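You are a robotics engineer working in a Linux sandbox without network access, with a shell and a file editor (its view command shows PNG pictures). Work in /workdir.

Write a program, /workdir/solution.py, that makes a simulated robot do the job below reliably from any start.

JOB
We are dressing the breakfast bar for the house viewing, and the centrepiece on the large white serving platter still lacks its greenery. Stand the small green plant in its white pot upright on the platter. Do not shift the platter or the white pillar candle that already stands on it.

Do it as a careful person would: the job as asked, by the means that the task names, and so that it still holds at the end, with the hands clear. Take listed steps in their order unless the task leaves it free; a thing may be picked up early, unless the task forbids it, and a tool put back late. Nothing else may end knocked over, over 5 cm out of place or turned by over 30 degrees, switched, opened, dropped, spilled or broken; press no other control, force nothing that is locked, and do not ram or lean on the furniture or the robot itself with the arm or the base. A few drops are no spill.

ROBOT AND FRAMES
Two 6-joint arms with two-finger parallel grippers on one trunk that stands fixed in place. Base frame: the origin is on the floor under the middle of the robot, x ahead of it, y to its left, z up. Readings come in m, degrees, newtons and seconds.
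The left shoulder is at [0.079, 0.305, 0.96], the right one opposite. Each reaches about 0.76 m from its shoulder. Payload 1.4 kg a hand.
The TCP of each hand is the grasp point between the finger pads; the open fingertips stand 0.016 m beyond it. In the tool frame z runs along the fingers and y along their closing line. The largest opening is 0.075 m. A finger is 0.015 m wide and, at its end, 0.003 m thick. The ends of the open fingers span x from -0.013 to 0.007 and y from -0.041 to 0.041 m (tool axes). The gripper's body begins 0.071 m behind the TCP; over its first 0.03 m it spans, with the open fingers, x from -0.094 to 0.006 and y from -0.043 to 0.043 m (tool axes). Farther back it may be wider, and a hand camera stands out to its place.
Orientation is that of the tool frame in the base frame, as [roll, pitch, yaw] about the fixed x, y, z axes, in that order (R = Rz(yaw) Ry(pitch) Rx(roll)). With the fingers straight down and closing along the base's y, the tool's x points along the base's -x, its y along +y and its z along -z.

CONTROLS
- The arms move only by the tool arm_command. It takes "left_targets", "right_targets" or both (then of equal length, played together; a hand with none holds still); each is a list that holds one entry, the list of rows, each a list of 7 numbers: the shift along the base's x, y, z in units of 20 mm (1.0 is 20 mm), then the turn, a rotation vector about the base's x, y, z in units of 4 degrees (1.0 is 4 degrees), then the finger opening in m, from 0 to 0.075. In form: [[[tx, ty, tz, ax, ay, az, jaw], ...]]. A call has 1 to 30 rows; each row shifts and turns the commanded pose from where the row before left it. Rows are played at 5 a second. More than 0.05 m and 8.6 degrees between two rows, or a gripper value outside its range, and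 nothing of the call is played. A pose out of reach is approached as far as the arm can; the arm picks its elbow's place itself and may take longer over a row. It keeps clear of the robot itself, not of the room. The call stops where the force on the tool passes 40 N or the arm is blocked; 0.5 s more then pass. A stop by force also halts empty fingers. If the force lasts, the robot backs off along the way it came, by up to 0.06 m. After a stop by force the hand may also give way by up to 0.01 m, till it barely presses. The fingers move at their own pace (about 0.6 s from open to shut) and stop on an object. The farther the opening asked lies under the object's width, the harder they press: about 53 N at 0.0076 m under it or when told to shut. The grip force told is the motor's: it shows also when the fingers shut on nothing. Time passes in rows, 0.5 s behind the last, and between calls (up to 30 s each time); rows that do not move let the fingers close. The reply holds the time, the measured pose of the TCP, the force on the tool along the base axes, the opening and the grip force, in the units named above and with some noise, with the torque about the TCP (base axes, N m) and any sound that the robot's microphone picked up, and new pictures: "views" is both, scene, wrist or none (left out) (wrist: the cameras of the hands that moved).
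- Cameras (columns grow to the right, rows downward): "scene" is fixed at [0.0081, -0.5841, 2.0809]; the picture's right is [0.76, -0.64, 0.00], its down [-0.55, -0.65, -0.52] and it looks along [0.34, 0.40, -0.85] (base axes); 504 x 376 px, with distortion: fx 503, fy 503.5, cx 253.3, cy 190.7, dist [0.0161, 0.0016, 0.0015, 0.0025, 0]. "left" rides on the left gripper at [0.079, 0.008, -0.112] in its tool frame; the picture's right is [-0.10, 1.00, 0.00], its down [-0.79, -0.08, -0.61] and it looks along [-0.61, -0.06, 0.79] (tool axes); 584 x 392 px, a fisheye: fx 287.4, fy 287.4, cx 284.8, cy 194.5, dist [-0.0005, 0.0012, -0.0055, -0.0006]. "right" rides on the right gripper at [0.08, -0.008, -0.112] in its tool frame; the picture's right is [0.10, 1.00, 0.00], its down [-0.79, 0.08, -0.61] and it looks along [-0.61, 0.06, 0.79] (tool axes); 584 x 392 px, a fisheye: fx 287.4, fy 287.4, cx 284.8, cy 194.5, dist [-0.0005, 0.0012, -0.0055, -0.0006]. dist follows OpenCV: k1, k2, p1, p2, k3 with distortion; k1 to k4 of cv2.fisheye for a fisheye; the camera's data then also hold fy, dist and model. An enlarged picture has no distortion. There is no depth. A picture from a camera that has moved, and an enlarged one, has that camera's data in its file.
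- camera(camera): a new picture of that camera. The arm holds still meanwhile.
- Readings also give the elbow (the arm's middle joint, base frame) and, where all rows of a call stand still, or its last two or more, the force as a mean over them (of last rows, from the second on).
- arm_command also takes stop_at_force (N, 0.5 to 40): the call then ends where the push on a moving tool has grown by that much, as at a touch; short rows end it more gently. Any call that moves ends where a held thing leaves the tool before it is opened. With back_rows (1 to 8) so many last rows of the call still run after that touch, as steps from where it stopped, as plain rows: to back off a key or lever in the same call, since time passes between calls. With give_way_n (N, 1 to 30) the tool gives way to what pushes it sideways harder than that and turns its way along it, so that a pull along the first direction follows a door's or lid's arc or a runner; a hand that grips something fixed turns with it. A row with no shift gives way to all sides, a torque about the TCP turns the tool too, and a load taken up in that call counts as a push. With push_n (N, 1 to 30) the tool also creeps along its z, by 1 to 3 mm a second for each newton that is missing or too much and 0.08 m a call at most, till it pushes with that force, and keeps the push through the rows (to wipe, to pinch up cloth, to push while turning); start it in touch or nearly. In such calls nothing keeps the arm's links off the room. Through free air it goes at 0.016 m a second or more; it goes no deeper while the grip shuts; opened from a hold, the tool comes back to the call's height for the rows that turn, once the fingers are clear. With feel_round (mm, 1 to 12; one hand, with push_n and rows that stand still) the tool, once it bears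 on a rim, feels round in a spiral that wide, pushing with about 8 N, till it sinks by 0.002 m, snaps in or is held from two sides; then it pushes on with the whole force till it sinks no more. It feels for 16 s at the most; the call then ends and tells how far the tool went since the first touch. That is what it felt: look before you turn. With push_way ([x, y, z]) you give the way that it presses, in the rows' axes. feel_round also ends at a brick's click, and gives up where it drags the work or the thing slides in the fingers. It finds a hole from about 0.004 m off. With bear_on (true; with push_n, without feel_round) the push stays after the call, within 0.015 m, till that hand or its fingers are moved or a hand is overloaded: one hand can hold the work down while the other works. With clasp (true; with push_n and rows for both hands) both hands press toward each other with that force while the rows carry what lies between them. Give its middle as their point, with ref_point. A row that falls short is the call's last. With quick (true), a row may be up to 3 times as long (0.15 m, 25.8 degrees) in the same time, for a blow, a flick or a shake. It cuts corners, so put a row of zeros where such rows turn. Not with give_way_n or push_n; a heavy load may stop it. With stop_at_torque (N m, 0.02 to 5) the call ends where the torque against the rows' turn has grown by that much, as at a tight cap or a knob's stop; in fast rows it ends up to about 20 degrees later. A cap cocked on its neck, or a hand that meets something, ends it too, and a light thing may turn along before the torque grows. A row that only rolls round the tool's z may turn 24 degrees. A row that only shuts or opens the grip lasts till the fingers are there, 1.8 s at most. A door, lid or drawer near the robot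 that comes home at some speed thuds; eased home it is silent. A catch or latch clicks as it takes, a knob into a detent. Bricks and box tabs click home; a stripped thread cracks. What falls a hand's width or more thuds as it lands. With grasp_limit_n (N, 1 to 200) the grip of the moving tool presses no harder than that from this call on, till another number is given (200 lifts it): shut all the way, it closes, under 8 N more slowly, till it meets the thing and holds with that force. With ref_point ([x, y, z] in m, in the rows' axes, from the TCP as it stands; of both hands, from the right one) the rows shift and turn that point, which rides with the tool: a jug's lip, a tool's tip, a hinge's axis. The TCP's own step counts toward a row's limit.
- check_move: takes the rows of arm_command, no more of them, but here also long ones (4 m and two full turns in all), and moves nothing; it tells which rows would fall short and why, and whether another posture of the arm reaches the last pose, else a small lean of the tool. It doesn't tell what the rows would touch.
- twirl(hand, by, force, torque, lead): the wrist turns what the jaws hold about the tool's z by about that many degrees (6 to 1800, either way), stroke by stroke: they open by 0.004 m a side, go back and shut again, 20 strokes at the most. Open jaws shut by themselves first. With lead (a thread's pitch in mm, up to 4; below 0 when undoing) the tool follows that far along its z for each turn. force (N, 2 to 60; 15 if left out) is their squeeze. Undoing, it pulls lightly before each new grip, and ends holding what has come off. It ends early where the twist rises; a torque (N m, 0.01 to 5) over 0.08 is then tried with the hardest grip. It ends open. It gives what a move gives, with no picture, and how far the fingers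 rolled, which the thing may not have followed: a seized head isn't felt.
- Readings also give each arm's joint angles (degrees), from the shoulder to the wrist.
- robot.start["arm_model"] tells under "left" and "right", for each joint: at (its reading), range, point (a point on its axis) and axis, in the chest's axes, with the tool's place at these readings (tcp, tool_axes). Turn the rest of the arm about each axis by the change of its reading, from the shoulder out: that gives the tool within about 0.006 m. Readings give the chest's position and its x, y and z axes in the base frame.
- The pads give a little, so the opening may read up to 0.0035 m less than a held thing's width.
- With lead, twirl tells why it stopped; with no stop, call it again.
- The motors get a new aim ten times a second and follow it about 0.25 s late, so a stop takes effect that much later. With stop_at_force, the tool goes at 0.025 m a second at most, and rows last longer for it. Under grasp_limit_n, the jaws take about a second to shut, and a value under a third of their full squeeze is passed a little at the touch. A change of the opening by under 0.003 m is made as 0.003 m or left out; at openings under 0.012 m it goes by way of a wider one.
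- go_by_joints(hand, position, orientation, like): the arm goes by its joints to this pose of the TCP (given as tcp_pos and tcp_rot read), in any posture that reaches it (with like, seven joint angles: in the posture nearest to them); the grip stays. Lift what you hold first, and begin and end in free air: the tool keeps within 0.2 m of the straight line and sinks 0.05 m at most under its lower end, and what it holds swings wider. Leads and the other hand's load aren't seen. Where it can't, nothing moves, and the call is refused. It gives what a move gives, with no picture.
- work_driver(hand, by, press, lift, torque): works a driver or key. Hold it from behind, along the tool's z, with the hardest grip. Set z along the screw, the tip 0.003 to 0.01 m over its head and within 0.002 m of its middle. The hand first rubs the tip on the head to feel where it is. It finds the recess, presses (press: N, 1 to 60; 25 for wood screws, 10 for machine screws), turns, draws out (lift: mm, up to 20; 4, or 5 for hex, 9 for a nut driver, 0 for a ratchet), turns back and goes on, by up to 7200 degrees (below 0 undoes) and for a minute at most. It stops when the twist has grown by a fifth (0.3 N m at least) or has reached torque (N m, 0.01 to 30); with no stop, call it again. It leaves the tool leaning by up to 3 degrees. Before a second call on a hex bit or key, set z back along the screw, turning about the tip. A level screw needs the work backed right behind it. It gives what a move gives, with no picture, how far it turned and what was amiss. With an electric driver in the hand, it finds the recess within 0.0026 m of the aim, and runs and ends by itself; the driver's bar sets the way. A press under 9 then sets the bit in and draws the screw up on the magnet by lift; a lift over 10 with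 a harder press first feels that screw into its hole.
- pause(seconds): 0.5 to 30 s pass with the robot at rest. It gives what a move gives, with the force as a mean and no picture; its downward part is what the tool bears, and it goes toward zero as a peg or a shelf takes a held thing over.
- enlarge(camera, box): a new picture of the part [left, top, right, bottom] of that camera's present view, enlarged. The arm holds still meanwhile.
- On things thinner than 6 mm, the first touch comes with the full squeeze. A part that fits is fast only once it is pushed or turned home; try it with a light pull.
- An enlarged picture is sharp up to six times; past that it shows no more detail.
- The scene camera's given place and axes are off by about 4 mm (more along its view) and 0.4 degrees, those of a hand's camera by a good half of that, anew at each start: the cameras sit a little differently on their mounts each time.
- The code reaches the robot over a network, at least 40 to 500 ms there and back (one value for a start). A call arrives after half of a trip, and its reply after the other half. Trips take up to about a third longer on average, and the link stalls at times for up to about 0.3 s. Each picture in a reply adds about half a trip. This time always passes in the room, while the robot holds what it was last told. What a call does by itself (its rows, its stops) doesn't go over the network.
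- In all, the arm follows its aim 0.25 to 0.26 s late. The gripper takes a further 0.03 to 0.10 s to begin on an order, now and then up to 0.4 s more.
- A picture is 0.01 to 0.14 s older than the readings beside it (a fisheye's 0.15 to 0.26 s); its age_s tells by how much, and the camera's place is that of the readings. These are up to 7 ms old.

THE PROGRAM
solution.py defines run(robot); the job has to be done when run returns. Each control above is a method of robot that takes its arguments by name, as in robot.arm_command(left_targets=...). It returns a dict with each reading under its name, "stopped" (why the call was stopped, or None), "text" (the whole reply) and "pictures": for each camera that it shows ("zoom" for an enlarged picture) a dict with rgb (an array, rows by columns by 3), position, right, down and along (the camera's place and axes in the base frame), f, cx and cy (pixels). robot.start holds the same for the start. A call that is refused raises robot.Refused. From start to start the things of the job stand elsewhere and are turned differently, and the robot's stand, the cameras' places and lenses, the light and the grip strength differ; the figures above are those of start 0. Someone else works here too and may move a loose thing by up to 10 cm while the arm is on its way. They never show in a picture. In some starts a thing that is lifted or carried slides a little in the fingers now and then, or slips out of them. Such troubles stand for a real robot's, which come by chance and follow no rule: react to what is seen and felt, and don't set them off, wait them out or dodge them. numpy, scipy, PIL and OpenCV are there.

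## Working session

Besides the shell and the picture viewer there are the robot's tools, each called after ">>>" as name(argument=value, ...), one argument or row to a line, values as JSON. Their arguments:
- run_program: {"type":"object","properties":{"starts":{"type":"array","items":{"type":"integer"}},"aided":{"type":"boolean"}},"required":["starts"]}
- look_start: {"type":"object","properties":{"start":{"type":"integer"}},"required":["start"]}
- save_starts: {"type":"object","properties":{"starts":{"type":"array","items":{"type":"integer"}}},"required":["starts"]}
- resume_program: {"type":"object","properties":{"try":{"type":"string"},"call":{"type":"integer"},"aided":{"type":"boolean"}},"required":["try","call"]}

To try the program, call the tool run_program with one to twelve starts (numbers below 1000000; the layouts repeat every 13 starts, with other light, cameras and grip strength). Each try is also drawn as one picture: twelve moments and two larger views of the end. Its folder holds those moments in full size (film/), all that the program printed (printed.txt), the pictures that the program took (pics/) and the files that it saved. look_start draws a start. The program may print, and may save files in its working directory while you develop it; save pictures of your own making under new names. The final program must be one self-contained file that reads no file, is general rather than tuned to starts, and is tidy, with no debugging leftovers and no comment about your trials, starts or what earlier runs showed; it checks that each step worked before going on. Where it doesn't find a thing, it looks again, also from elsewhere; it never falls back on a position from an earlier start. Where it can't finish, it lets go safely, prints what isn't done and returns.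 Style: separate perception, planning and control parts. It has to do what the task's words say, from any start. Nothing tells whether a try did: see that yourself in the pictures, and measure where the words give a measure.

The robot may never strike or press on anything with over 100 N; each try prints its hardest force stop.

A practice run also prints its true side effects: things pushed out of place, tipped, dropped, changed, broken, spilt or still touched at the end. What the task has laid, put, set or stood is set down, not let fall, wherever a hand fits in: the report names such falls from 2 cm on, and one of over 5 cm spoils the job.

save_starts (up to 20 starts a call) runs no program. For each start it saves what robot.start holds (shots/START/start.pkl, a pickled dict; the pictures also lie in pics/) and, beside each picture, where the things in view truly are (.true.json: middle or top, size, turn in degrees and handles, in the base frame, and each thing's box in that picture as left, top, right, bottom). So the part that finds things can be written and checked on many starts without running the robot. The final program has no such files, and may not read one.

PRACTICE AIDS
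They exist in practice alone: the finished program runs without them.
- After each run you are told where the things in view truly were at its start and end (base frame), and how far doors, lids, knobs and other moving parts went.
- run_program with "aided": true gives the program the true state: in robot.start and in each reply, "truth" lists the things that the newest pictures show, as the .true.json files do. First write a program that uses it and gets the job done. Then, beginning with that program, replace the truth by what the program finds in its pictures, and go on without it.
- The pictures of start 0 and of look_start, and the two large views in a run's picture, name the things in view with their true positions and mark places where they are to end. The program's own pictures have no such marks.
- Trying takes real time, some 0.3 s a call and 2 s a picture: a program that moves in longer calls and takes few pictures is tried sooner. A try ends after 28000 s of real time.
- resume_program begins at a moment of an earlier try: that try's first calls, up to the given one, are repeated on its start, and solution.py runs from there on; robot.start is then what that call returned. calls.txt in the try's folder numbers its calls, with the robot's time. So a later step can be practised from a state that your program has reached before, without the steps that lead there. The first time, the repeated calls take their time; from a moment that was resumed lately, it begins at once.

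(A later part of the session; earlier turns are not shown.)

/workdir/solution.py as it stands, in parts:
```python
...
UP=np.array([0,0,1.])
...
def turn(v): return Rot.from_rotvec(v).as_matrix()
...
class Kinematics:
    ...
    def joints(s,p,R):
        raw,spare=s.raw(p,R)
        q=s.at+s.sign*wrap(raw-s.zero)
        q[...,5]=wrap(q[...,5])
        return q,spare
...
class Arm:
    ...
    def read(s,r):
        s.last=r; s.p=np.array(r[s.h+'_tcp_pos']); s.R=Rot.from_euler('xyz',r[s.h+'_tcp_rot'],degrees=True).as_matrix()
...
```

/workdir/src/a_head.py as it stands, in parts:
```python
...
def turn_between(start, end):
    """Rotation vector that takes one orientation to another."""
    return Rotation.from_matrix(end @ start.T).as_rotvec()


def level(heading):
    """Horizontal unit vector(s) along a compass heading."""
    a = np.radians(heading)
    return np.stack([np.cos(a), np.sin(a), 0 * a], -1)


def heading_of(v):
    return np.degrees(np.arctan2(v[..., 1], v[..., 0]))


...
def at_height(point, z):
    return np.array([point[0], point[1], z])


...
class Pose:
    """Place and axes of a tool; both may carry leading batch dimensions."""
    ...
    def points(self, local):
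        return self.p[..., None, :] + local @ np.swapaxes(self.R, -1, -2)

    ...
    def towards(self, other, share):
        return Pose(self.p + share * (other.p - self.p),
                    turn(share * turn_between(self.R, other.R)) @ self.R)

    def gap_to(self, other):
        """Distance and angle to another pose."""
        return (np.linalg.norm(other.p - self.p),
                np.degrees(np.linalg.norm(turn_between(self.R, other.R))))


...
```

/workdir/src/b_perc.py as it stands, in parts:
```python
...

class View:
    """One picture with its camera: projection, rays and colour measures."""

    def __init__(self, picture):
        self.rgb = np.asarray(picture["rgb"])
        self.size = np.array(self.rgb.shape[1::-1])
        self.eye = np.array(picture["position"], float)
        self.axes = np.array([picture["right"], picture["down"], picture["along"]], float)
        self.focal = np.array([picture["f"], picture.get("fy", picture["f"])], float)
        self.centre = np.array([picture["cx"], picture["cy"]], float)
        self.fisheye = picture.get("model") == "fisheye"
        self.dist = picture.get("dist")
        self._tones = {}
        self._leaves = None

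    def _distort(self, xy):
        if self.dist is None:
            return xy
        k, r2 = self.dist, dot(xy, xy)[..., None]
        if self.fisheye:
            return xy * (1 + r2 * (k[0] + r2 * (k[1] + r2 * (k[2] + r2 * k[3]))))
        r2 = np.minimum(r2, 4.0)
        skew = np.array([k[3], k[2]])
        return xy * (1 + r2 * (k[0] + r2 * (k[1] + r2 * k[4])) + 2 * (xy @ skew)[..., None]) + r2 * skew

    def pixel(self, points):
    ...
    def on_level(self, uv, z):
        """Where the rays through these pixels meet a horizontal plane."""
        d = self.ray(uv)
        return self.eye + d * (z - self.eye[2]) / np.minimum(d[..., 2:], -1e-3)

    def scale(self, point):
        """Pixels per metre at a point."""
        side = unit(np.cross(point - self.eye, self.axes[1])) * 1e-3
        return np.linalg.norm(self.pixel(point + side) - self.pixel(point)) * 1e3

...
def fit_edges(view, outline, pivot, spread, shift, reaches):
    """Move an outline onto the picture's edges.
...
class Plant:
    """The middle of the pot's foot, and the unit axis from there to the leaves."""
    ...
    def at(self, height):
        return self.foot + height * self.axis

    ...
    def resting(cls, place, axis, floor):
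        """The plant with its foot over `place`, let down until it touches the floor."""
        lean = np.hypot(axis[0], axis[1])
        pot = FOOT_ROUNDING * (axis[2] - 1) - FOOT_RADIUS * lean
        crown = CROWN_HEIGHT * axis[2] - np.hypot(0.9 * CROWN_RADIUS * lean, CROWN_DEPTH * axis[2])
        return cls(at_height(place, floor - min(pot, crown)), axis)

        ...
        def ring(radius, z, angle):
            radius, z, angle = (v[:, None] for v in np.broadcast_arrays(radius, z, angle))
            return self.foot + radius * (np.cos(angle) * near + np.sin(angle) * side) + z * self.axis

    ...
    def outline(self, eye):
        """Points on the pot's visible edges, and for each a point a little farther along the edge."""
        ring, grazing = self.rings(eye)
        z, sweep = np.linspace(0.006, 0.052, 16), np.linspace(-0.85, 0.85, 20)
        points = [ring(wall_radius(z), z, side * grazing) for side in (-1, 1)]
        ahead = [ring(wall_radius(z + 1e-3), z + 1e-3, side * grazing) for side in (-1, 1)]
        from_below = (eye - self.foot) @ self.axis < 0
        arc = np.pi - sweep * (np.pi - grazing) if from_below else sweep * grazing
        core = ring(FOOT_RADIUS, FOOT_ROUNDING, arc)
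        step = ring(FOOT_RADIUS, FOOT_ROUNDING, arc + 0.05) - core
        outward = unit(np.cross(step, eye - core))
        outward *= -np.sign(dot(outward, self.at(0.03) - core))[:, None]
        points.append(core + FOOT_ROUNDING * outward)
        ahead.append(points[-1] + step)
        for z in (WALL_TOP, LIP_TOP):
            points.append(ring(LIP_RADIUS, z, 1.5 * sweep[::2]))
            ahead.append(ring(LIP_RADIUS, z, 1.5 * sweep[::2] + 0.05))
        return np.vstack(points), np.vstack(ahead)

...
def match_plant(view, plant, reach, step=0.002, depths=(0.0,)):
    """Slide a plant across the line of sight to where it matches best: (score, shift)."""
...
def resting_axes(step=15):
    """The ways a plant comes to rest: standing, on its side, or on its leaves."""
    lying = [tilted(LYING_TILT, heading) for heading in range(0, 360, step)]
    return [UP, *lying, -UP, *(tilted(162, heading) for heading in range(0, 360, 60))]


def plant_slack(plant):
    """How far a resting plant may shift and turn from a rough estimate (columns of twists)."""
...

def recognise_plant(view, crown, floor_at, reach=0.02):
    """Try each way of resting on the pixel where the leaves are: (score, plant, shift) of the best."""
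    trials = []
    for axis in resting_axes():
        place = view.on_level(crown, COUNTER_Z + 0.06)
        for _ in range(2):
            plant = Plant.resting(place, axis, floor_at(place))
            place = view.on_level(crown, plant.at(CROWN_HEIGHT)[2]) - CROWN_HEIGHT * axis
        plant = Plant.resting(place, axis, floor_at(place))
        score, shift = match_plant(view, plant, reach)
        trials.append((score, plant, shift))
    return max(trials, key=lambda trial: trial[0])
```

View /workdir/dev/t.png

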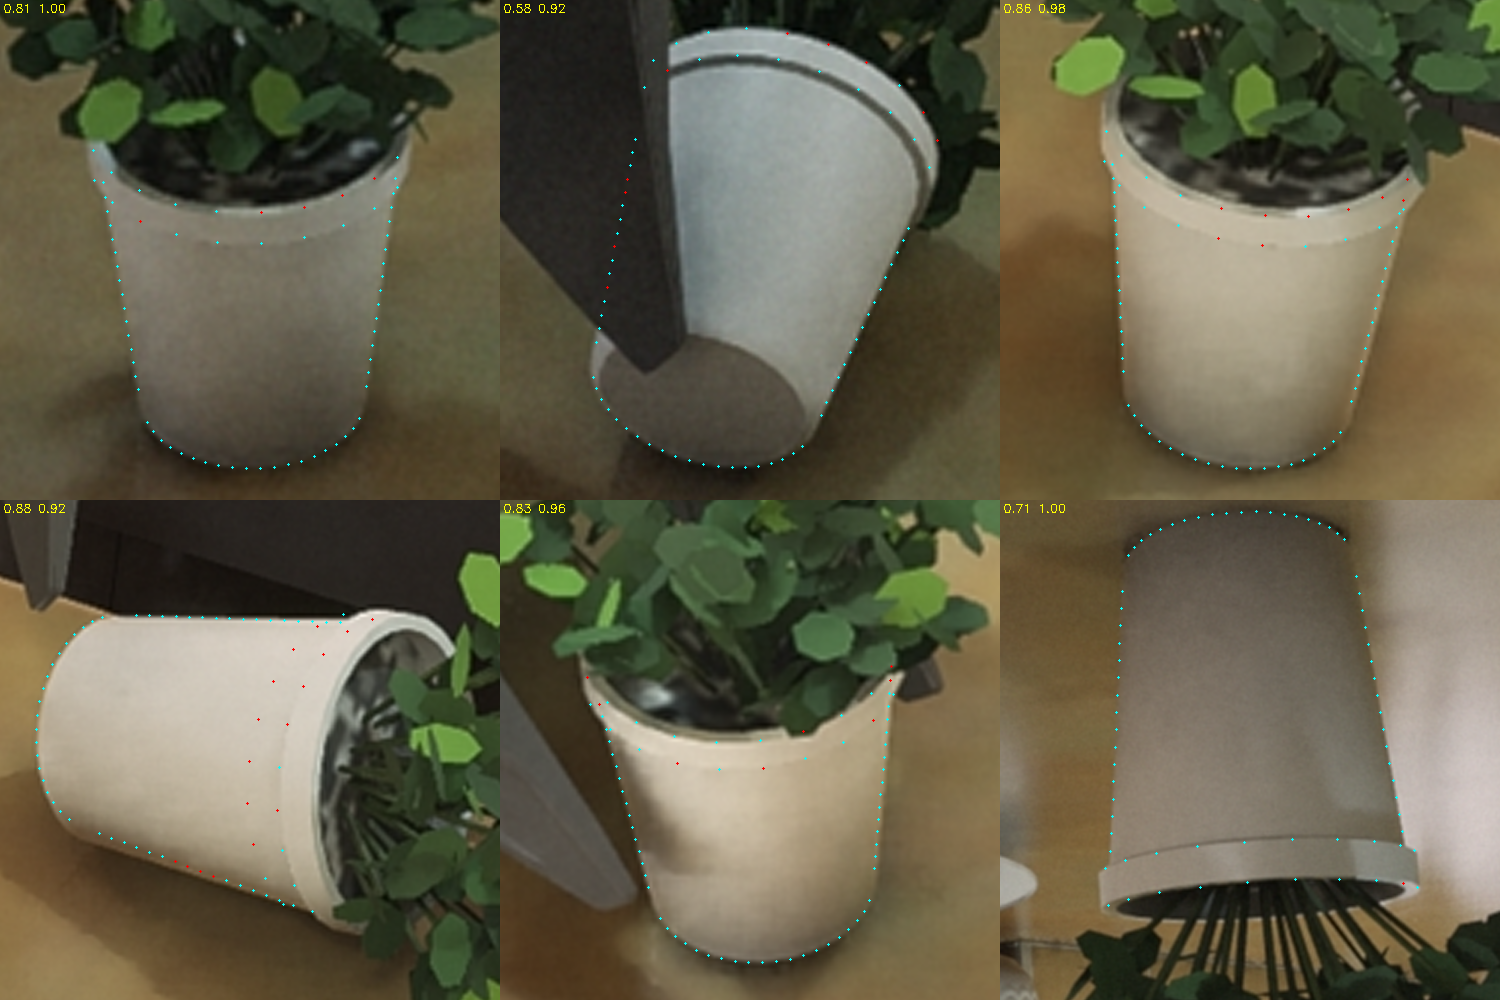

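```bash
cd /workdir; python3 - <<'E'
s=open('src/b_perc.py').read()
s=s.replace('''        for z in (WALL_TOP, LIP_TOP):
            points.append(ring(LIP_RADIUS, z, 1.5 * sweep[::2]))
            ahead.append(ring(LIP_RADIUS, z, 1.5 * sweep[::2] + 0.05))
''','''        rim = LIP_RADIUS if (eye - self.foot) @ self.axis < LIP_TOP else LIP_RADIUS - 0.0018
        for radius, z in ((LIP_RADIUS, WALL_TOP), (rim, LIP_TOP)):
            points.append(ring(radius, z, 1.5 * sweep[::2]))
            ahead.append(ring(radius, z, 1.5 * sweep[::2] + 0.05))
''')
i=s.index('def recognise_plant')
s=s[:i]+'''def resting_guesses(view, crown, floor_at):
    """The plant in each way of resting, with its leaves on the given pixel."""
    guesses = []
    for axis in resting_axes():
        place = view.on_level(crown, COUNTER_Z + 0.06)
        for _ in range(3):
            plant = Plant.resting(place, axis, floor_at(place))
            place = view.on_level(crown, plant.at(CROWN_HEIGHT)[2]) - CROWN_HEIGHT * axis
        guesses.append(plant)
    return guesses


@dataclass
class Sighting:
    """A fitted thing, how well it matched, and what the fit says about the camera's error."""
    thing: object
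    score: float
    matched: float
    camera_draw: np.ndarray
    camera_covariance: np.ndarray


def sight_plant(view, guesses, reach, depths=(0.0,)):
    """Match each guess roughly, fit the best few closely, and keep the best of those."""
    rough = sorted(((*match_plant(view, guess, reach, depths=depths), guess) for guess in guesses),
                   key=lambda trial: -trial[0])
    sightings = []
    for score, shift, guess in rough[:3]:
        if score < rough[0][0] - 0.15:
            break
        slack = plant_slack(guess)
        spread = np.hstack([slack, -view.doubt(guess.foot)])
        draw, covariance, matched = fit_edges(view, guess.outline, guess.foot, spread, shift, (0.004, 0.002, 0.0012))
        seen, actual = (Plant(guess.foot + twist[:3], turn(twist[3:]) @ guess.axis)
                        for twist in (spread @ draw, slack @ draw[:6]))
        score = match_plant(view, seen, 0.0, step=0.001)[0] - 0.004 * draw @ draw
        sightings.append(Sighting(actual, score, matched[:Plant.BODY_POINTS].mean(), draw[6:], covariance[6:, 6:]))
    return max(sightings, key=lambda sighting: sighting.score)
'''
s=s.replace('''    def __init__(self, picture):
''','''    def __init__(self, picture, doubt=None):
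''').replace('''        self._tones = {}
''','''        self._doubt = doubt if doubt is not None else fixed_camera_doubt(self.eye)
        self._tones = {}
''').replace('''    def _distort(self, xy):''','''    def doubt(self, point):
        """Columns of twists about `point`: one standard deviation each of the camera's unknown error."""
        shift, spin = self._doubt[:3], self._doubt[3:]
        return np.vstack([shift + np.cross(spin.T, point).T, spin])

    def _distort(self, xy):''').replace('''class View:''','''def fixed_camera_doubt(eye):
    """Twists about the origin by which the scene camera may sit off its given place."""
    spin = np.radians(0.3) * np.eye(3)
    return np.block([[0.003 * np.eye(3), np.cross(eye, spin).T], [np.zeros((3, 3)), spin]])


class View:''')
open('src/b_perc.py','w').write(s)
E
cat > src/d_ctrl.py <<'E'


# ================================================================== control

class Arm:
    """One arm.  Its joints read a little off; poses going in and out here are corrected for that."""

    OFFSET_DOUBT = np.radians([0.7, 0.7, 0.7, 2.5, 2.5, 2.5])
    OFFSET_DRIFT = np.radians([0.15, 0.2, 0.2, 0.4, 0.4, 0.4])

    def __init__(self, robot, hand):
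        self.robot, self.hand = robot, hand
        self.kinematics = Kinematics(robot.start, hand)
        self.offsets = np.zeros(6)
        self.offset_covariance = np.diag(self.OFFSET_DOUBT ** 2)
        self.jaw = JAW_OPEN
        self._note(robot.start)
        self.aim = self.reading

    def _note(self, reply):
        self.reply = reply
        self.reading = Pose(np.array(reply[f"{self.hand}_tcp_pos"]),
                            Rotation.from_euler("xyz", reply[f"{self.hand}_tcp_rot"], degrees=True).as_matrix())
        self.gap = reply[f"{self.hand}_finger_gap"]
        self.squeeze = reply[f"{self.hand}_grasp_force"]

    def actual(self, read):
        return self.kinematics.pose(self.kinematics.joints(read) + self.offsets)

    def as_read(self, actual):
        return self.kinematics.pose(self.kinematics.joints(actual) - self.offsets)

    @property
    def pose(self):
        return self.actual(self.reading)

    # ---- the hand's camera

    def view(self, picture):
        """A picture of this hand's camera, placed where the hand actually is."""
        pose = self.pose
        Q = pose.R @ self.reading.R.T
        moved = dict(picture, position=pose.p + Q @ (np.array(picture["position"]) - self.reading.p))
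        for axis in ("right", "down", "along"):
            moved[axis] = Q @ np.array(picture[axis])
        q = self.kinematics.joints(pose)
        twists = []
        for nudge in self._offset_spread().T:
            other = self.kinematics.pose(q + 0.01 * nudge)
            spin = turn_between(self.kinematics.pose(q).R, other.R)
            twists.append(100 * np.concatenate([other.p - self.kinematics.pose(q).p - np.cross(spin, pose.p), spin]))
        return View(moved, np.array(twists).T)

    def _offset_spread(self):
        return np.linalg.cholesky(self.offset_covariance + np.diag(self.OFFSET_DRIFT ** 2))

    def learn(self, sighting):
        """Improve the joint offsets from a sighting made with this hand's camera."""
        spread = self._offset_spread()
        self.offsets = self.offsets + spread @ sighting.camera_draw
        self.offset_covariance = spread @ sighting.camera_covariance @ spread.T

    # ---- moving

    def play(self, aims, rest=1, **options):
        """Send the aims (as the joints read them) as rows; returns why it stopped early, or None."""
        rows = []
        for aim in aims + [aims[-1] if aims else self.aim] * rest:
            spin = np.degrees(turn_between(self.aim.R, aim.R))
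            rows.append([float(v) for v in (*((aim.p - self.aim.p) / 0.02), *(spin / 4), self.jaw)])
            self.aim = aim
        for first in range(0, len(rows), 30):
            self._note(self.robot.arm_command(**{f"{self.hand}_targets": [rows[first:first + 30]]}, **options))
            if self.reply["stopped"]:
                self.aim = self.reading
                return self.reply["stopped"]
        return None

    def follow(self, poses, step=0.025, spin=6.0, **options):
        """Pass through the poses in straight lines."""
        aims, last = [], self.aim
        for pose in poses:
            goal = self.as_read(pose)
            distance, angle = last.gap_to(goal)
            count = int(max(1, np.ceil(distance / step), np.ceil(angle / spin)))
            aims += [last.towards(goal, (i + 1) / count) for i in range(count)]
            last = goal
        return self.play(aims, **options)
E
cat > dev/xbase.py <<'E'

import pickle
np.set_printoptions(precision=1,suppress=True,linewidth=170)
def toolR(pitch,head):
    p,h=np.broadcast_arrays(np.radians(pitch),np.radians(head))
    z=np.stack([np.cos(p)*np.cos(h),np.cos(p)*np.sin(h),-np.sin(p)],-1); y=np.stack([-np.sin(h),np.cos(h),0*h],-1)
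    return np.stack([np.cross(y,z),y,z],-1)
def flipR(phi,head): return toolR(180-np.asarray(phi),np.asarray(head)+180)
XH=np.array([[x,y,z] for x,z in((.005,.016),(-.01,.016),(-.092,-.046),(-.094,-.1),(.009,-.05)) for y in(-.043,.043)]+[[.092,y,z] for y in(-.02,.02) for z in(-.1,-.125)])
def over(a,goal,z=1.05,**kw):
    k=a.kinematics
    def lifted(q):
        q=q.copy()
        while k.pose(q).points(XH)[:,2].min()<z: q[1]-=np.radians(.5)
        return q
    A=k.joints(a.actual(a.aim)); B=k.joints(goal)
    return a.follow([k.pose(lifted(A+(B-A)*t)) for t in np.linspace(0,1,8)]+[goal],step=.03,spin=7,**kw)
def thing(r,name):
    for t in r.get('truth',[]):
        if name in t['name'] and 'goal' not in t['name']: return t
def axis_of(t): return np.array([*t['centre'][:2],.9])-.008*level(np.array(t['yaw']))
def wlook(a,plant,size=.06,reach=.022):
    v=a.view(a.robot.camera(camera=a.hand)['pictures'][a.hand]); c=plant.at(.03); u=v.pixel(c); h=size*v.scale(c)
    z=a.robot.enlarge(camera=a.hand,box=[int(max(0,u[0]-h)),int(max(0,u[1]-h)),int(min(584,u[0]+h)),int(min(392,u[1]+h))])
    s=sight_plant(a.view(z['pictures']['zoom']),[plant],reach,depths=(-.012,0,.012)); a.learn(s)
    print('  look %.2f %.2f'%(s.score,s.matched),(s.thing.foot-plant.foot)*1000,'off',np.degrees(a.offsets),'sd',np.degrees(np.sqrt(np.diag(a.offset_covariance))))
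    return s.thing
def szoom(robot,P,size=.11):
    v=View(robot.start['pictures']['scene']); u=v.pixel(P); h=size*v.scale(P)
    return robot.enlarge(camera='scene',box=[int(max(0,u[0]-h*1.34)),int(max(0,u[1]-h)),int(min(504,u[0]+h*1.34)),int(min(376,u[1]+h))])
def say(a,tag,G=None,f=None):
    P=a.pose; s='%-7s t%5.1f'%(tag,a.reply['clock'])+' err %s'%((a.reading.p-a.aim.p)*1000)+' h %.1f phi %.1f roll %.1f'%((P.p[2]-.9)*1000,np.degrees(np.arctan2(-P.R[2,2],P.R[2,0])),np.degrees(np.arcsin(P.R[2,1])))
    if G is not None: s+=' short %.1f lat %.1f'%((G-P.p)@f*1000,(G-P.p)@np.cross(UP,f)*1000)
    s+=' Fz %.0f gap %.1f/%.0f'%(a.reply[a.hand+'_force'][2],a.gap*1000,a.squeeze)
    t=thing(a.reply,'small pot')
    if t: s+=' | %s y%d t%d'%(t['centre'],t['yaw'],t['tilt'])
    print(s,(a.reply['stopped'] or '')[:60])
E
cat > dev/exp7.py <<'E'
def run(robot):
    s=robot.start
    G=axis_of(thing(s,'small pot'))
    hand='right' if np.hypot(G[0]-.06,G[1]+.3)<.58 else 'left'
    a=Arm(robot,hand); rad=heading_of(G-a.kinematics.root)
    h=rad-61; f=level(h)
    if a.pose.p[2]<1: a.follow([Pose(at_height(a.pose.p-[.02,0,0],1.0),a.pose.R)])
    over(a,Pose(G-.12*f+.10*UP,flipR(35,h)),rest=2,views='scene'); say(a,'look')
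    if thing(a.reply,'small pot')['tilt']>10: szoom(robot,np.array(thing(a.reply,'small pot')['centre'])); return
    pl=wlook(a,Plant(G,UP))
    for i in range(3): a.play([],rest=3); say(a,'wait')
    a.follow([Pose(pl.foot-.09*f+.06*UP,flipR(44,h))],rest=2); say(a,'look')
    pl=wlook(a,pl); G=pl.foot
    for phi,h0 in((36,.046),(44,.034),(52,.02),(60,.018)):
        a.follow([Pose(G-.085*f+(h0+.015)*UP,flipR(phi,h))]); 
        for dz in(.006,0,-.005,-.01):
            a.follow([Pose(G-.085*f+(h0+dz)*UP,flipR(phi,h))],step=.003,rest=2); say(a,'%d %.0f'%(phi,(h0+dz)*1000))
        a.follow([Pose(G-.085*f+(h0+.015)*UP,flipR(phi,h))]); 
    a.follow([Pose(pl.foot-.09*f+.06*UP,flipR(44,h))],rest=2); say(a,'look')
    pl=wlook(a,pl)
E
cat > mk.sh <<'E'
#!/bin/bash
cd /workdir; if [ -n "$1" ]; then cat $(ls src/*.py | grep -v e_job) dev/xbase.py dev/$1.py > solution.py; else cat src/*.py > solution.py; fi; python3 -m py_compile solution.py
E
chmod +x mk.sh; ./mk.sh exp7
```

```text
(no output)
```

>>> run_program(
  starts=[9,4],
  aided=true,
)

```text
start 9: the program ran to its end; ended at 53 s after 38 calls; force stops 0; side effects: none; picture: runs/010_start9/film.png
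truly, at the start (base frame, m): small pot plant middle [0.472, 0.019, 0.955], turned -92.0 degrees; serving platter middle [0.57, -0.27, 0.912], turned -90.0 degrees; pillar candle middle [0.57, -0.318, 0.964], turned -90.0 degrees; coaster middle [0.66, 0.21, 0.903], turned -90.0 degrees; teaspoon middle [0.715, 0.36, 0.907], turned -82.0 degrees; bar cupboard left door middle [0.388, 0.544, 0.492], turned to 0.0 degrees (shut 0.0, open 92.0)
truly, at the end (base frame, m): small pot plant middle [0.472, 0.019, 0.955], turned -92.0 degrees; serving platter middle [0.57, -0.27, 0.912], turned -90.0 degrees; pillar candle middle [0.57, -0.318, 0.964], turned -90.0 degrees; tealight middle [0.66, 0.09, 0.908], turned -90.0 degrees; coaster middle [0.66, 0.21, 0.903], turned -90.0 degrees; teaspoon middle [0.715, 0.36, 0.907], turned -82.0 degrees; bar cupboard left door middle [0.388, 0.544, 0.492], turned to 0.0 degrees (shut 0.0, open 92.0)
truly, parts that move: bar cupboard left door turns from 0 (shut) to 92 (open) degrees: 0 at the start, 0 to 0 on the way, 0 at the end; bar cupboard right door turns from 0 (shut) to 92 (open) degrees: 0 at the start, 0 to 0 on the way, 0 at the end
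2.5 err [-0.7 -1.1  2.4] h 93.7 phi 35.2 roll 0.8 Fz 1 gap 75.0/0 | [0.472, 0.019, 0.955] y-92 t0 
wait    t 13.7 err [-0.7 -1.1  2.4] h 93.7 phi 35.2 roll 0.8 Fz 0 gap 75.0/0 | [0.472, 0.019, 0.955] y-92 t0 
wait    t 14.9 err [-0.7 -1.   2.4] h 93.7 phi 35.2 roll 0.8 Fz -1 gap 75.0/0 | [0.472, 0.019, 0.955] y-92 t0 
look    t 16.5 err [-0.   0.8 -2.9] h 57.1 phi 43.6 roll 0.3 Fz -0 gap 75.0/0 | [0.472, 0.019, 0.955] y-92 t0 
  look 0.54 0.79 [ 0.2 -1.1  0. ] off [ 0.1  0.9  0.5 -0.5  0.  -0.4] sd [0.7 0.4 0.7 1.6 0.6 1.9]
36 52   t 20.2 err [0.8 0.5 4.4] h 56.4 phi 36.5 roll -0.7 Fz 1 gap 75.0/0 | [0.472, 0.019, 0.955] y-92 t0 
36 46   t 21.8 err [0.7 0.5 5.4] h 51.4 phi 36.5 roll -1.0 Fz 1 gap 75.0/0 | [0.472, 0.019, 0.955] y-92 t0 
36 41   t 23.2 err [0.4 0.3 4.4] h 45.4 phi 36.5 roll -0.7 Fz 1 gap 75.0/0 | [0.472, 0.019, 0.955] y-92 t0 
36 36   t 24.6 err [0.5 0.1 5.1] h 41.1 phi 36.5 roll -0.8 Fz 2 gap 75.0/0 | [0.472, 0.019, 0.955] y-92 t0 
44 40   t 28.7 err [-1.1  0.9 -0.4] h 39.6 phi 43.4 roll -0.1 Fz 1 gap 75.0/0 | [0.472, 0.019, 0.955] y-92 t0 
44 34   t 30.3 err [-0.8  0.2  1.1] h 35.1 phi 43.4 roll -0.2 Fz 1 gap 75.0/0 | [0.472, 0.019, 0.955] y-92 t0 
44 29   t 31.7 err [-0.7  0.3  3.7] h 32.7 phi 43.4 roll -0.6 Fz 0 gap 75.0/0 | [0.472, 0.019, 0.955] y-92 t0 
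44 24   t 33.1 err [-0.5 -0.1  5.2] h 29.3 phi 43.4 roll -0.8 Fz 1 gap 75.0/0 | [0.472, 0.019, 0.955] y-92 t0 
52 26   t 37.3 err [0.1 0.5 2.4] h 28.4 phi 51.7 roll -0.3 Fz 1 gap 75.0/0 | [0.472, 0.019, 0.955] y-92 t0 
52 20   t 38.9 err [-0.3 -0.1  3.9] h 24.0 phi 51.7 roll -0.4 Fz 1 gap 75.0/0 | [0.472, 0.019, 0.955] y-92 t0 
52 15   t 40.3 err [-0.4 -0.6  5.3] h 20.4 phi 51.7 roll -0.5 Fz 1 gap 75.0/0 | [0.472, 0.019, 0.955] y-92 t0 
52 10   t 41.7 err [-0.4 -0.2  7.1] h 17.2 phi 51.7 roll -0.8 Fz 1 gap 75.0/0 | [0.472, 0.019, 0.955] y-92 t0 
60 24   t 45.8 err [-0.3 -0.6 -3.1] h 21.0 phi 59.8 roll 0.2 Fz 0 gap 75.0/0 | [0.472, 0.019, 0.955] y-92 t0 
60 18   t 47.4 err [-0.9 -1.  -1.3] h 16.8 phi 59.8 roll 0.2 Fz 1 gap 75.0/0 | [0.472, 0.019, 0.955] y-92 t0 
60 13   t 48.8 err [-0.5 -1.   0.5] h 13.6 phi 59.7 roll -0.1 Fz 1 gap 75.0/0 | [0.472, 0.019, 0.955] y-92 t0 
60 8    t 50.2 err [-0.2 -1.1  1.9] h 10.0 phi 59.7 roll -0.3 Fz 2 gap 75.0/0 | [0.472, 0.019, 0.955] y-92 t0 
look    t 53.0 err [-0.5 -2.  -1. ] h 59.0 phi 44.3 roll -0.1 Fz -0 gap 75.0/0 | [0.472, 0.019, 0.955] y-92 t0 
  look 0.52 0.81 [-0.1  1.4 -0. ] off [ 0.1  0.9  0.5 -0.6  0.3 -0.5] sd [0.7 0.4 0.7 1.5 0.6 1.9]

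start 4: the program ran to its end; ended at 58 s after 38 calls; force stops 0; side effects: none; picture: runs/010_start4/film.png
truly, at the start (base frame, m): small pot plant middle [0.488, 0.301, 0.955], turned -138.0 degrees; serving platter middle [0.57, -0.07, 0.912], turned -90.0 degrees; pillar candle middle [0.57, -0.118, 0.964], turned -90.0 degrees; coaster middle [0.66, 0.41, 0.903], turned -90.0 degrees; bar cupboard left door middle [0.388, 0.744, 0.492], turned to 0.0 degrees (shut 0.0, open 92.0)
truly, at the end (base frame, m): small pot plant middle [0.488, 0.301, 0.955], turned -138.0 degrees; serving platter middle [0.57, -0.07, 0.912], turned -90.0 degrees; pillar candle middle [0.57, -0.118, 0.964], turned -90.0 degrees; coaster middle [0.66, 0.41, 0.903], turned -90.0 degrees; tealight middle [0.66, 0.29, 0.908], turned -90.0 degrees; teaspoon middle [0.715, 0.56, 0.907], turned -82.0 degrees; mug middle [0.82, 0.38, 0.947], turned -120.0 degrees; mug middle [0.83, 0.52, 0.947], turned -70.0 degrees; sugar bowl middle [0.78, 0.67, 0.932], turned -90.0 degrees
truly, parts that move: bar cupboard left door turns from 0 (shut) to 92 (open) degrees: 0 at the start, 0 to 0 on the way, 0 at the end; bar cupboard right door turns from 0 (shut) to 92 (open) degrees: 0 at the start, 0 to 0 on the way, 0 at the end
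 89.0 phi 38.1 roll -1.2 Fz -1 gap 74.9/0 | [0.488, 0.301, 0.955] y-138 t0 
wait    t 13.4 err [-3.  -0.8  1.7] h 89.0 phi 38.1 roll -1.2 Fz -1 gap 74.9/0 | [0.488, 0.301, 0.955] y-138 t0 
wait    t 14.8 err [-2.9 -0.8  1.8] h 89.1 phi 38.1 roll -1.2 Fz -1 gap 74.9/0 | [0.488, 0.301, 0.955] y-138 t0 
look    t 16.4 err [ 0.9  1.4 -2.4] h 57.3 phi 43.4 roll 0.3 Fz -0 gap 74.9/0 | [0.488, 0.301, 0.955] y-138 t0 
  look 0.63 0.85 [ 0.4 -0.6  0. ] off [ 0.   0.6  0.3 -2.   2.6 -1. ] sd [0.7 0.5 0.7 1.5 0.7 1.9]
36 52   t 20.7 err [ 0.4 -0.2  5.1] h 56.9 phi 36.5 roll -0.5 Fz 1 gap 74.9/0 | [0.488, 0.301, 0.955] y-138 t0 
36 46   t 22.4 err [ 0.1 -0.1  5. ] h 50.8 phi 36.5 roll -0.5 Fz 1 gap 74.9/0 | [0.488, 0.301, 0.955] y-138 t0 
36 41   t 24.0 err [ 0.1 -0.   5.4] h 46.2 phi 36.5 roll -0.6 Fz 1 gap 74.9/0 | [0.488, 0.301, 0.955] y-138 t0 
36 36   t 25.5 err [-0.  -0.4  4. ] h 39.8 phi 36.5 roll -0.6 Fz 1 gap 74.9/0 | [0.488, 0.301, 0.955] y-138 t0 
44 40   t 30.1 err [0.1 0.8 1.6] h 41.3 phi 43.4 roll 0.0 Fz 0 gap 74.9/0 | [0.488, 0.301, 0.955] y-138 t0 
44 34   t 31.8 err [0.5 0.9 4.8] h 38.6 phi 43.5 roll -0.6 Fz 1 gap 74.9/0 | [0.488, 0.301, 0.955] y-138 t0 
44 29   t 33.3 err [0.2 1.  6.3] h 35.1 phi 43.6 roll -0.8 Fz 2 gap 74.9/0 | [0.488, 0.301, 0.955] y-138 t0 
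44 24   t 34.9 err [-0.   0.9  5.9] h 29.7 phi 43.6 roll -0.8 Fz 1 gap 74.9/0 | [0.488, 0.301, 0.955] y-138 t0 
52 26   t 39.5 err [-0.7  0.8  1.1] h 26.9 phi 51.8 roll -0.1 Fz 0 gap 74.9/0 | [0.488, 0.301, 0.955] y-138 t0 
52 20   t 41.2 err [-0.1  0.9  4.1] h 23.9 phi 51.8 roll -0.4 Fz 1 gap 74.9/0 | [0.488, 0.301, 0.955] y-138 t0 
52 15   t 42.7 err [-0.4  0.9  5.7] h 20.6 phi 51.8 roll -0.7 Fz 2 gap 74.9/0 | [0.488, 0.301, 0.955] y-138 t0 
52 10   t 44.3 err [-0.2  0.7  5.1] h 15.0 phi 51.8 roll -0.9 Fz 2 gap 74.9/0 | [0.488, 0.301, 0.955] y-138 t0 
60 24   t 48.8 err [-0.1  0.   2.1] h 26.0 phi 59.5 roll -0.5 Fz 0 gap 74.9/0 | [0.488, 0.301, 0.955] y-138 t0 
60 18   t 50.6 err [-0.5 -0.   4.5] h 22.4 phi 59.5 roll -0.7 Fz 2 gap 74.9/0 | [0.488, 0.301, 0.955] y-138 t0 
60 13   t 52.1 err [0.2 0.4 5.8] h 18.7 phi 59.5 roll -1.0 Fz 1 gap 74.9/0 | [0.488, 0.301, 0.955] y-138 t0 
60 8    t 53.7 err [-0.   0.3  5.7] h 13.6 phi 59.5 roll -1.0 Fz 1 gap 74.9/0 | [0.488, 0.301, 0.955] y-138 t0 
look    t 56.7 err [-1.7 -1.9 -0. ] h 59.9 phi 44.5 roll 0.0 Fz -0 gap 74.9/0 | [0.488, 0.301, 0.955] y-138 t0 
  look 0.65 0.83 [0.3 1.8 0. ] off [ 0.   0.7  0.4 -2.1  2.4 -1.1] sd [0.7 0.5 0.7 1.5 0.6 1.9]
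```

```bash
cd /workdir; ls; ls src dev runs; cat mk.sh; wc -l src/*.py dev/xbase.py dev/exp7.py
```

```text
__pycache__
dev
mk.sh
pics
runs
shots
solution.py
src
start0
dev:
base.py
base2.py
calib.py
carve.pkl
carve.py
carve2.py
exp1.py
exp2.py
exp3.py
exp4.py
exp5.py
exp6.py
exp7.py
kin.py
kin2.py
lib.py
m0.png
m1.png
meas.py
meas2.py
mont.py
ortho.py
potfit.py
t.png
t1.py
t2.png
t2.py
t3.py
t4.py
t5.py
t6.py
t_fit.py
t_held.py
tile.py
util.py
xbase.py

runs:
002_start10
002_start3
003_start10
003_start3
004_start10
004_start3
005_start10
006_start1
006_start13
007_start11
007_start17
007_start5
007_start7
008_start11
009_start3
009_start5
009_start7
009_start8
010_start4
010_start9

src:
a_head.py
b_perc.py
d_ctrl.py
#!/bin/bash
cd /workdir; if [ -n "$1" ]; then cat $(ls src/*.py | grep -v e_job) dev/xbase.py dev/$1.py > solution.py; else cat src/*.py > solution.py; fi; python3 -m py_compile solution.py
  167 src/a_head.py
  312 src/b_perc.py
   88 src/d_ctrl.py
   37 dev/xbase.py
   20 dev/exp7.py
  624 total
```

```bash
cd /workdir; cat src/a_head.py
```

```text
"""Stand the small pot plant upright on the serving platter, beside the candle.

The leaves are wider than the jaws open, so the pot is pinched from the side,
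under the leaves, with the fingers' straight edges up.  A plant that is out of
the placing arm's reach is handed on by way of the counter, and one that has
fallen over is stood up again.

Parts: geometry, perception, planning, control, and the job itself.
Lengths are in metres and angles in degrees unless a name says otherwise.
"""
from dataclasses import dataclass

import cv2
import numpy as np
from scipy.optimize import least_squares
from scipy.spatial.transform import Rotation

HANDS = ("left", "right")
UP = np.array([0.0, 0.0, 1.0])
COUNTER_Z = 0.9
JAW_OPEN = 0.075

# The pot is a tapered cup with a rounded foot and a lip; heights count from its foot.
FOOT_RADIUS, FOOT_ROUNDING = 0.01784, 0.0028
WALL_RADIUS, WALL_TOP = 0.02665, 0.0563
LIP_RADIUS, LIP_TOP = 0.0286, 0.0627
TAPER = (WALL_RADIUS - FOOT_RADIUS - FOOT_ROUNDING) / (WALL_TOP - FOOT_ROUNDING)
CROWN_HEIGHT, CROWN_RADIUS, CROWN_DEPTH = 0.089, 0.048, 0.02
PLANT_HEIGHT = 0.11
LYING_TILT = 72.0

PLATTER_RADIUS, WELL_RADIUS = 0.135, 0.085
RIM_Z, WELL_Z = COUNTER_Z + 0.024, COUNTER_Z + 0.005
CANDLE_RADIUS, CANDLE_TOP = 0.034, COUNTER_Z + 0.124


# ================================================================= geometry

def unit(v):
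    return v / np.maximum(np.linalg.norm(v, axis=-1, keepdims=True), 1e-12)


def dot(a, b):
    return (a * b).sum(-1)


def wrap(radians):
    return (radians + np.pi) % (2 * np.pi) - np.pi


def turn(rotation_vector):
    return Rotation.from_rotvec(rotation_vector).as_matrix()


def turn_between(start, end):
    """Rotation vector that takes one orientation to another."""
    return Rotation.from_matrix(end @ start.T).as_rotvec()


def level(heading):
    """Horizontal unit vector(s) along a compass heading."""
    a = np.radians(heading)
    return np.stack([np.cos(a), np.sin(a), 0 * a], -1)


def heading_of(v):
    return np.degrees(np.arctan2(v[..., 1], v[..., 0]))


def tilted(tilt, heading):
    """Unit vector that leans from the vertical towards a heading."""
    return np.cos(np.radians(tilt)) * UP + np.sin(np.radians(tilt)) * level(heading)


def flat_distance(a, b):
    return np.linalg.norm((np.asarray(a)[..., :2] - np.asarray(b)[..., :2]), axis=-1)


def at_height(point, z):
    return np.array([point[0], point[1], z])


def grid(reach, step):
    """Square grid of 2-D offsets."""
    ticks = np.arange(-round(reach / step), round(reach / step) + 1) * step
    return np.stack(np.meshgrid(ticks, ticks), -1).reshape(-1, 2)


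@dataclass
class Pose:
    """Place and axes of a tool; both may carry leading batch dimensions."""
    p: np.ndarray
    R: np.ndarray

    def points(self, local):
        return self.p[..., None, :] + local @ np.swapaxes(self.R, -1, -2)

    def shifted(self, shift):
        return Pose(self.p + shift, self.R)

    def turned(self, rotation_vector, pivot):
        Q = turn(rotation_vector)
        return Pose(pivot + Q @ (self.p - pivot), Q @ self.R)

    def towards(self, other, share):
        return Pose(self.p + share * (other.p - self.p),
                    turn(share * turn_between(self.R, other.R)) @ self.R)

    def gap_to(self, other):
        """Distance and angle to another pose."""
        return (np.linalg.norm(other.p - self.p),
                np.degrees(np.linalg.norm(turn_between(self.R, other.R))))


class Kinematics:
    """Forward and closed-form inverse kinematics of one arm (joints in radians)."""

    def __init__(self, start, hand):
        model, used = start["arm_model"][hand], [0, 1, 3, 4, 5, 6]
        chest = np.array(start["chest position"])
        self.rest = np.radians(model["at"])[used]
        self.limits = np.radians(model["range"])[used]
        self.pivots = np.array(model["point"])[used] + chest
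        self.axes = unit(np.array(model["axis"])[used])
        self.tool = Pose(np.array(model["tcp"]) + chest,
                         Rotation.from_matrix(np.array(model["tool_axes"]).T).as_matrix())
        pivots, axes, fingers = self.pivots, self.axes, self.tool.R[:, 2]
        self.root = pivots[0]
        meet = np.linalg.lstsq(np.stack([axes[4], -axes[5]], 1), pivots[5] - pivots[4], rcond=None)[0]
        wrist = pivots[4] + meet[0] * axes[4]
        self.wrist_to_tool = self.tool.R.T @ (self.tool.p - wrist)
        outward = np.cross(axes[1], UP)
        chain = [(P - self.root) @ outward + 1j * P[2] for P in (*pivots[1:4], wrist)]
        self.shoulder, self.links = chain[0], np.abs(np.diff(chain))
        self.signs = np.sign([axes[0][2], -1, -1, -1, axes[4] @ np.cross(fingers, axes[1]), axes[5] @ fingers])
        self.rest_angles = self._angles(self.tool)[0]

    def _angles(self, pose):
        """Geometric joint angles, and how much stretch the elbow has left."""
        wrist = pose.p - pose.R @ self.wrist_to_tool
        out = (wrist - self.root) * [1, 1, 0]
        across = np.cross(UP, unit(out))
        y, z = pose.R[..., 1], pose.R[..., 2]
        link = np.angle(dot(z, unit(out)) + 1j * z[..., 2])
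        upper, fore, last = self.links
        span = np.linalg.norm(out, axis=-1) + 1j * wrist[..., 2] - last * np.exp(1j * link) - self.shoulder
        bend = np.arccos(np.clip((np.abs(span) ** 2 - upper ** 2 - fore ** 2) / (2 * upper * fore), -1, 1))
        lift = np.angle(span) + np.arctan2(fore * np.sin(bend), upper + fore * np.cos(bend))
        y0 = unit(across - dot(across, z)[..., None] * z)
        angles = [np.arctan2(out[..., 1], out[..., 0]), lift, -bend, link - lift + bend,
                  np.arcsin(np.clip(dot(z, across), -1, 1)), np.arctan2(dot(np.cross(y0, y), z), dot(y0, y))]
        return np.stack(angles, -1), upper + fore - np.abs(span)

    def joints(self, pose):
        return self.solve(pose)[0]

    def solve(self, pose):
        angles, stretch = self._angles(pose)
        q = self.rest + self.signs * wrap(angles - self.rest_angles)
        q[..., 5] = wrap(q[..., 5])
        return q, stretch

    def pose(self, q):
        R, t = np.eye(3), np.zeros(3)
        for pivot, Q in zip(self.pivots, turn(self.axes * (q - self.rest)[:, None])):
            t, R = t + R @ (pivot - Q @ pivot), R @ Q
        return Pose(R @ self.tool.p + t, R @ self.tool.R)
```

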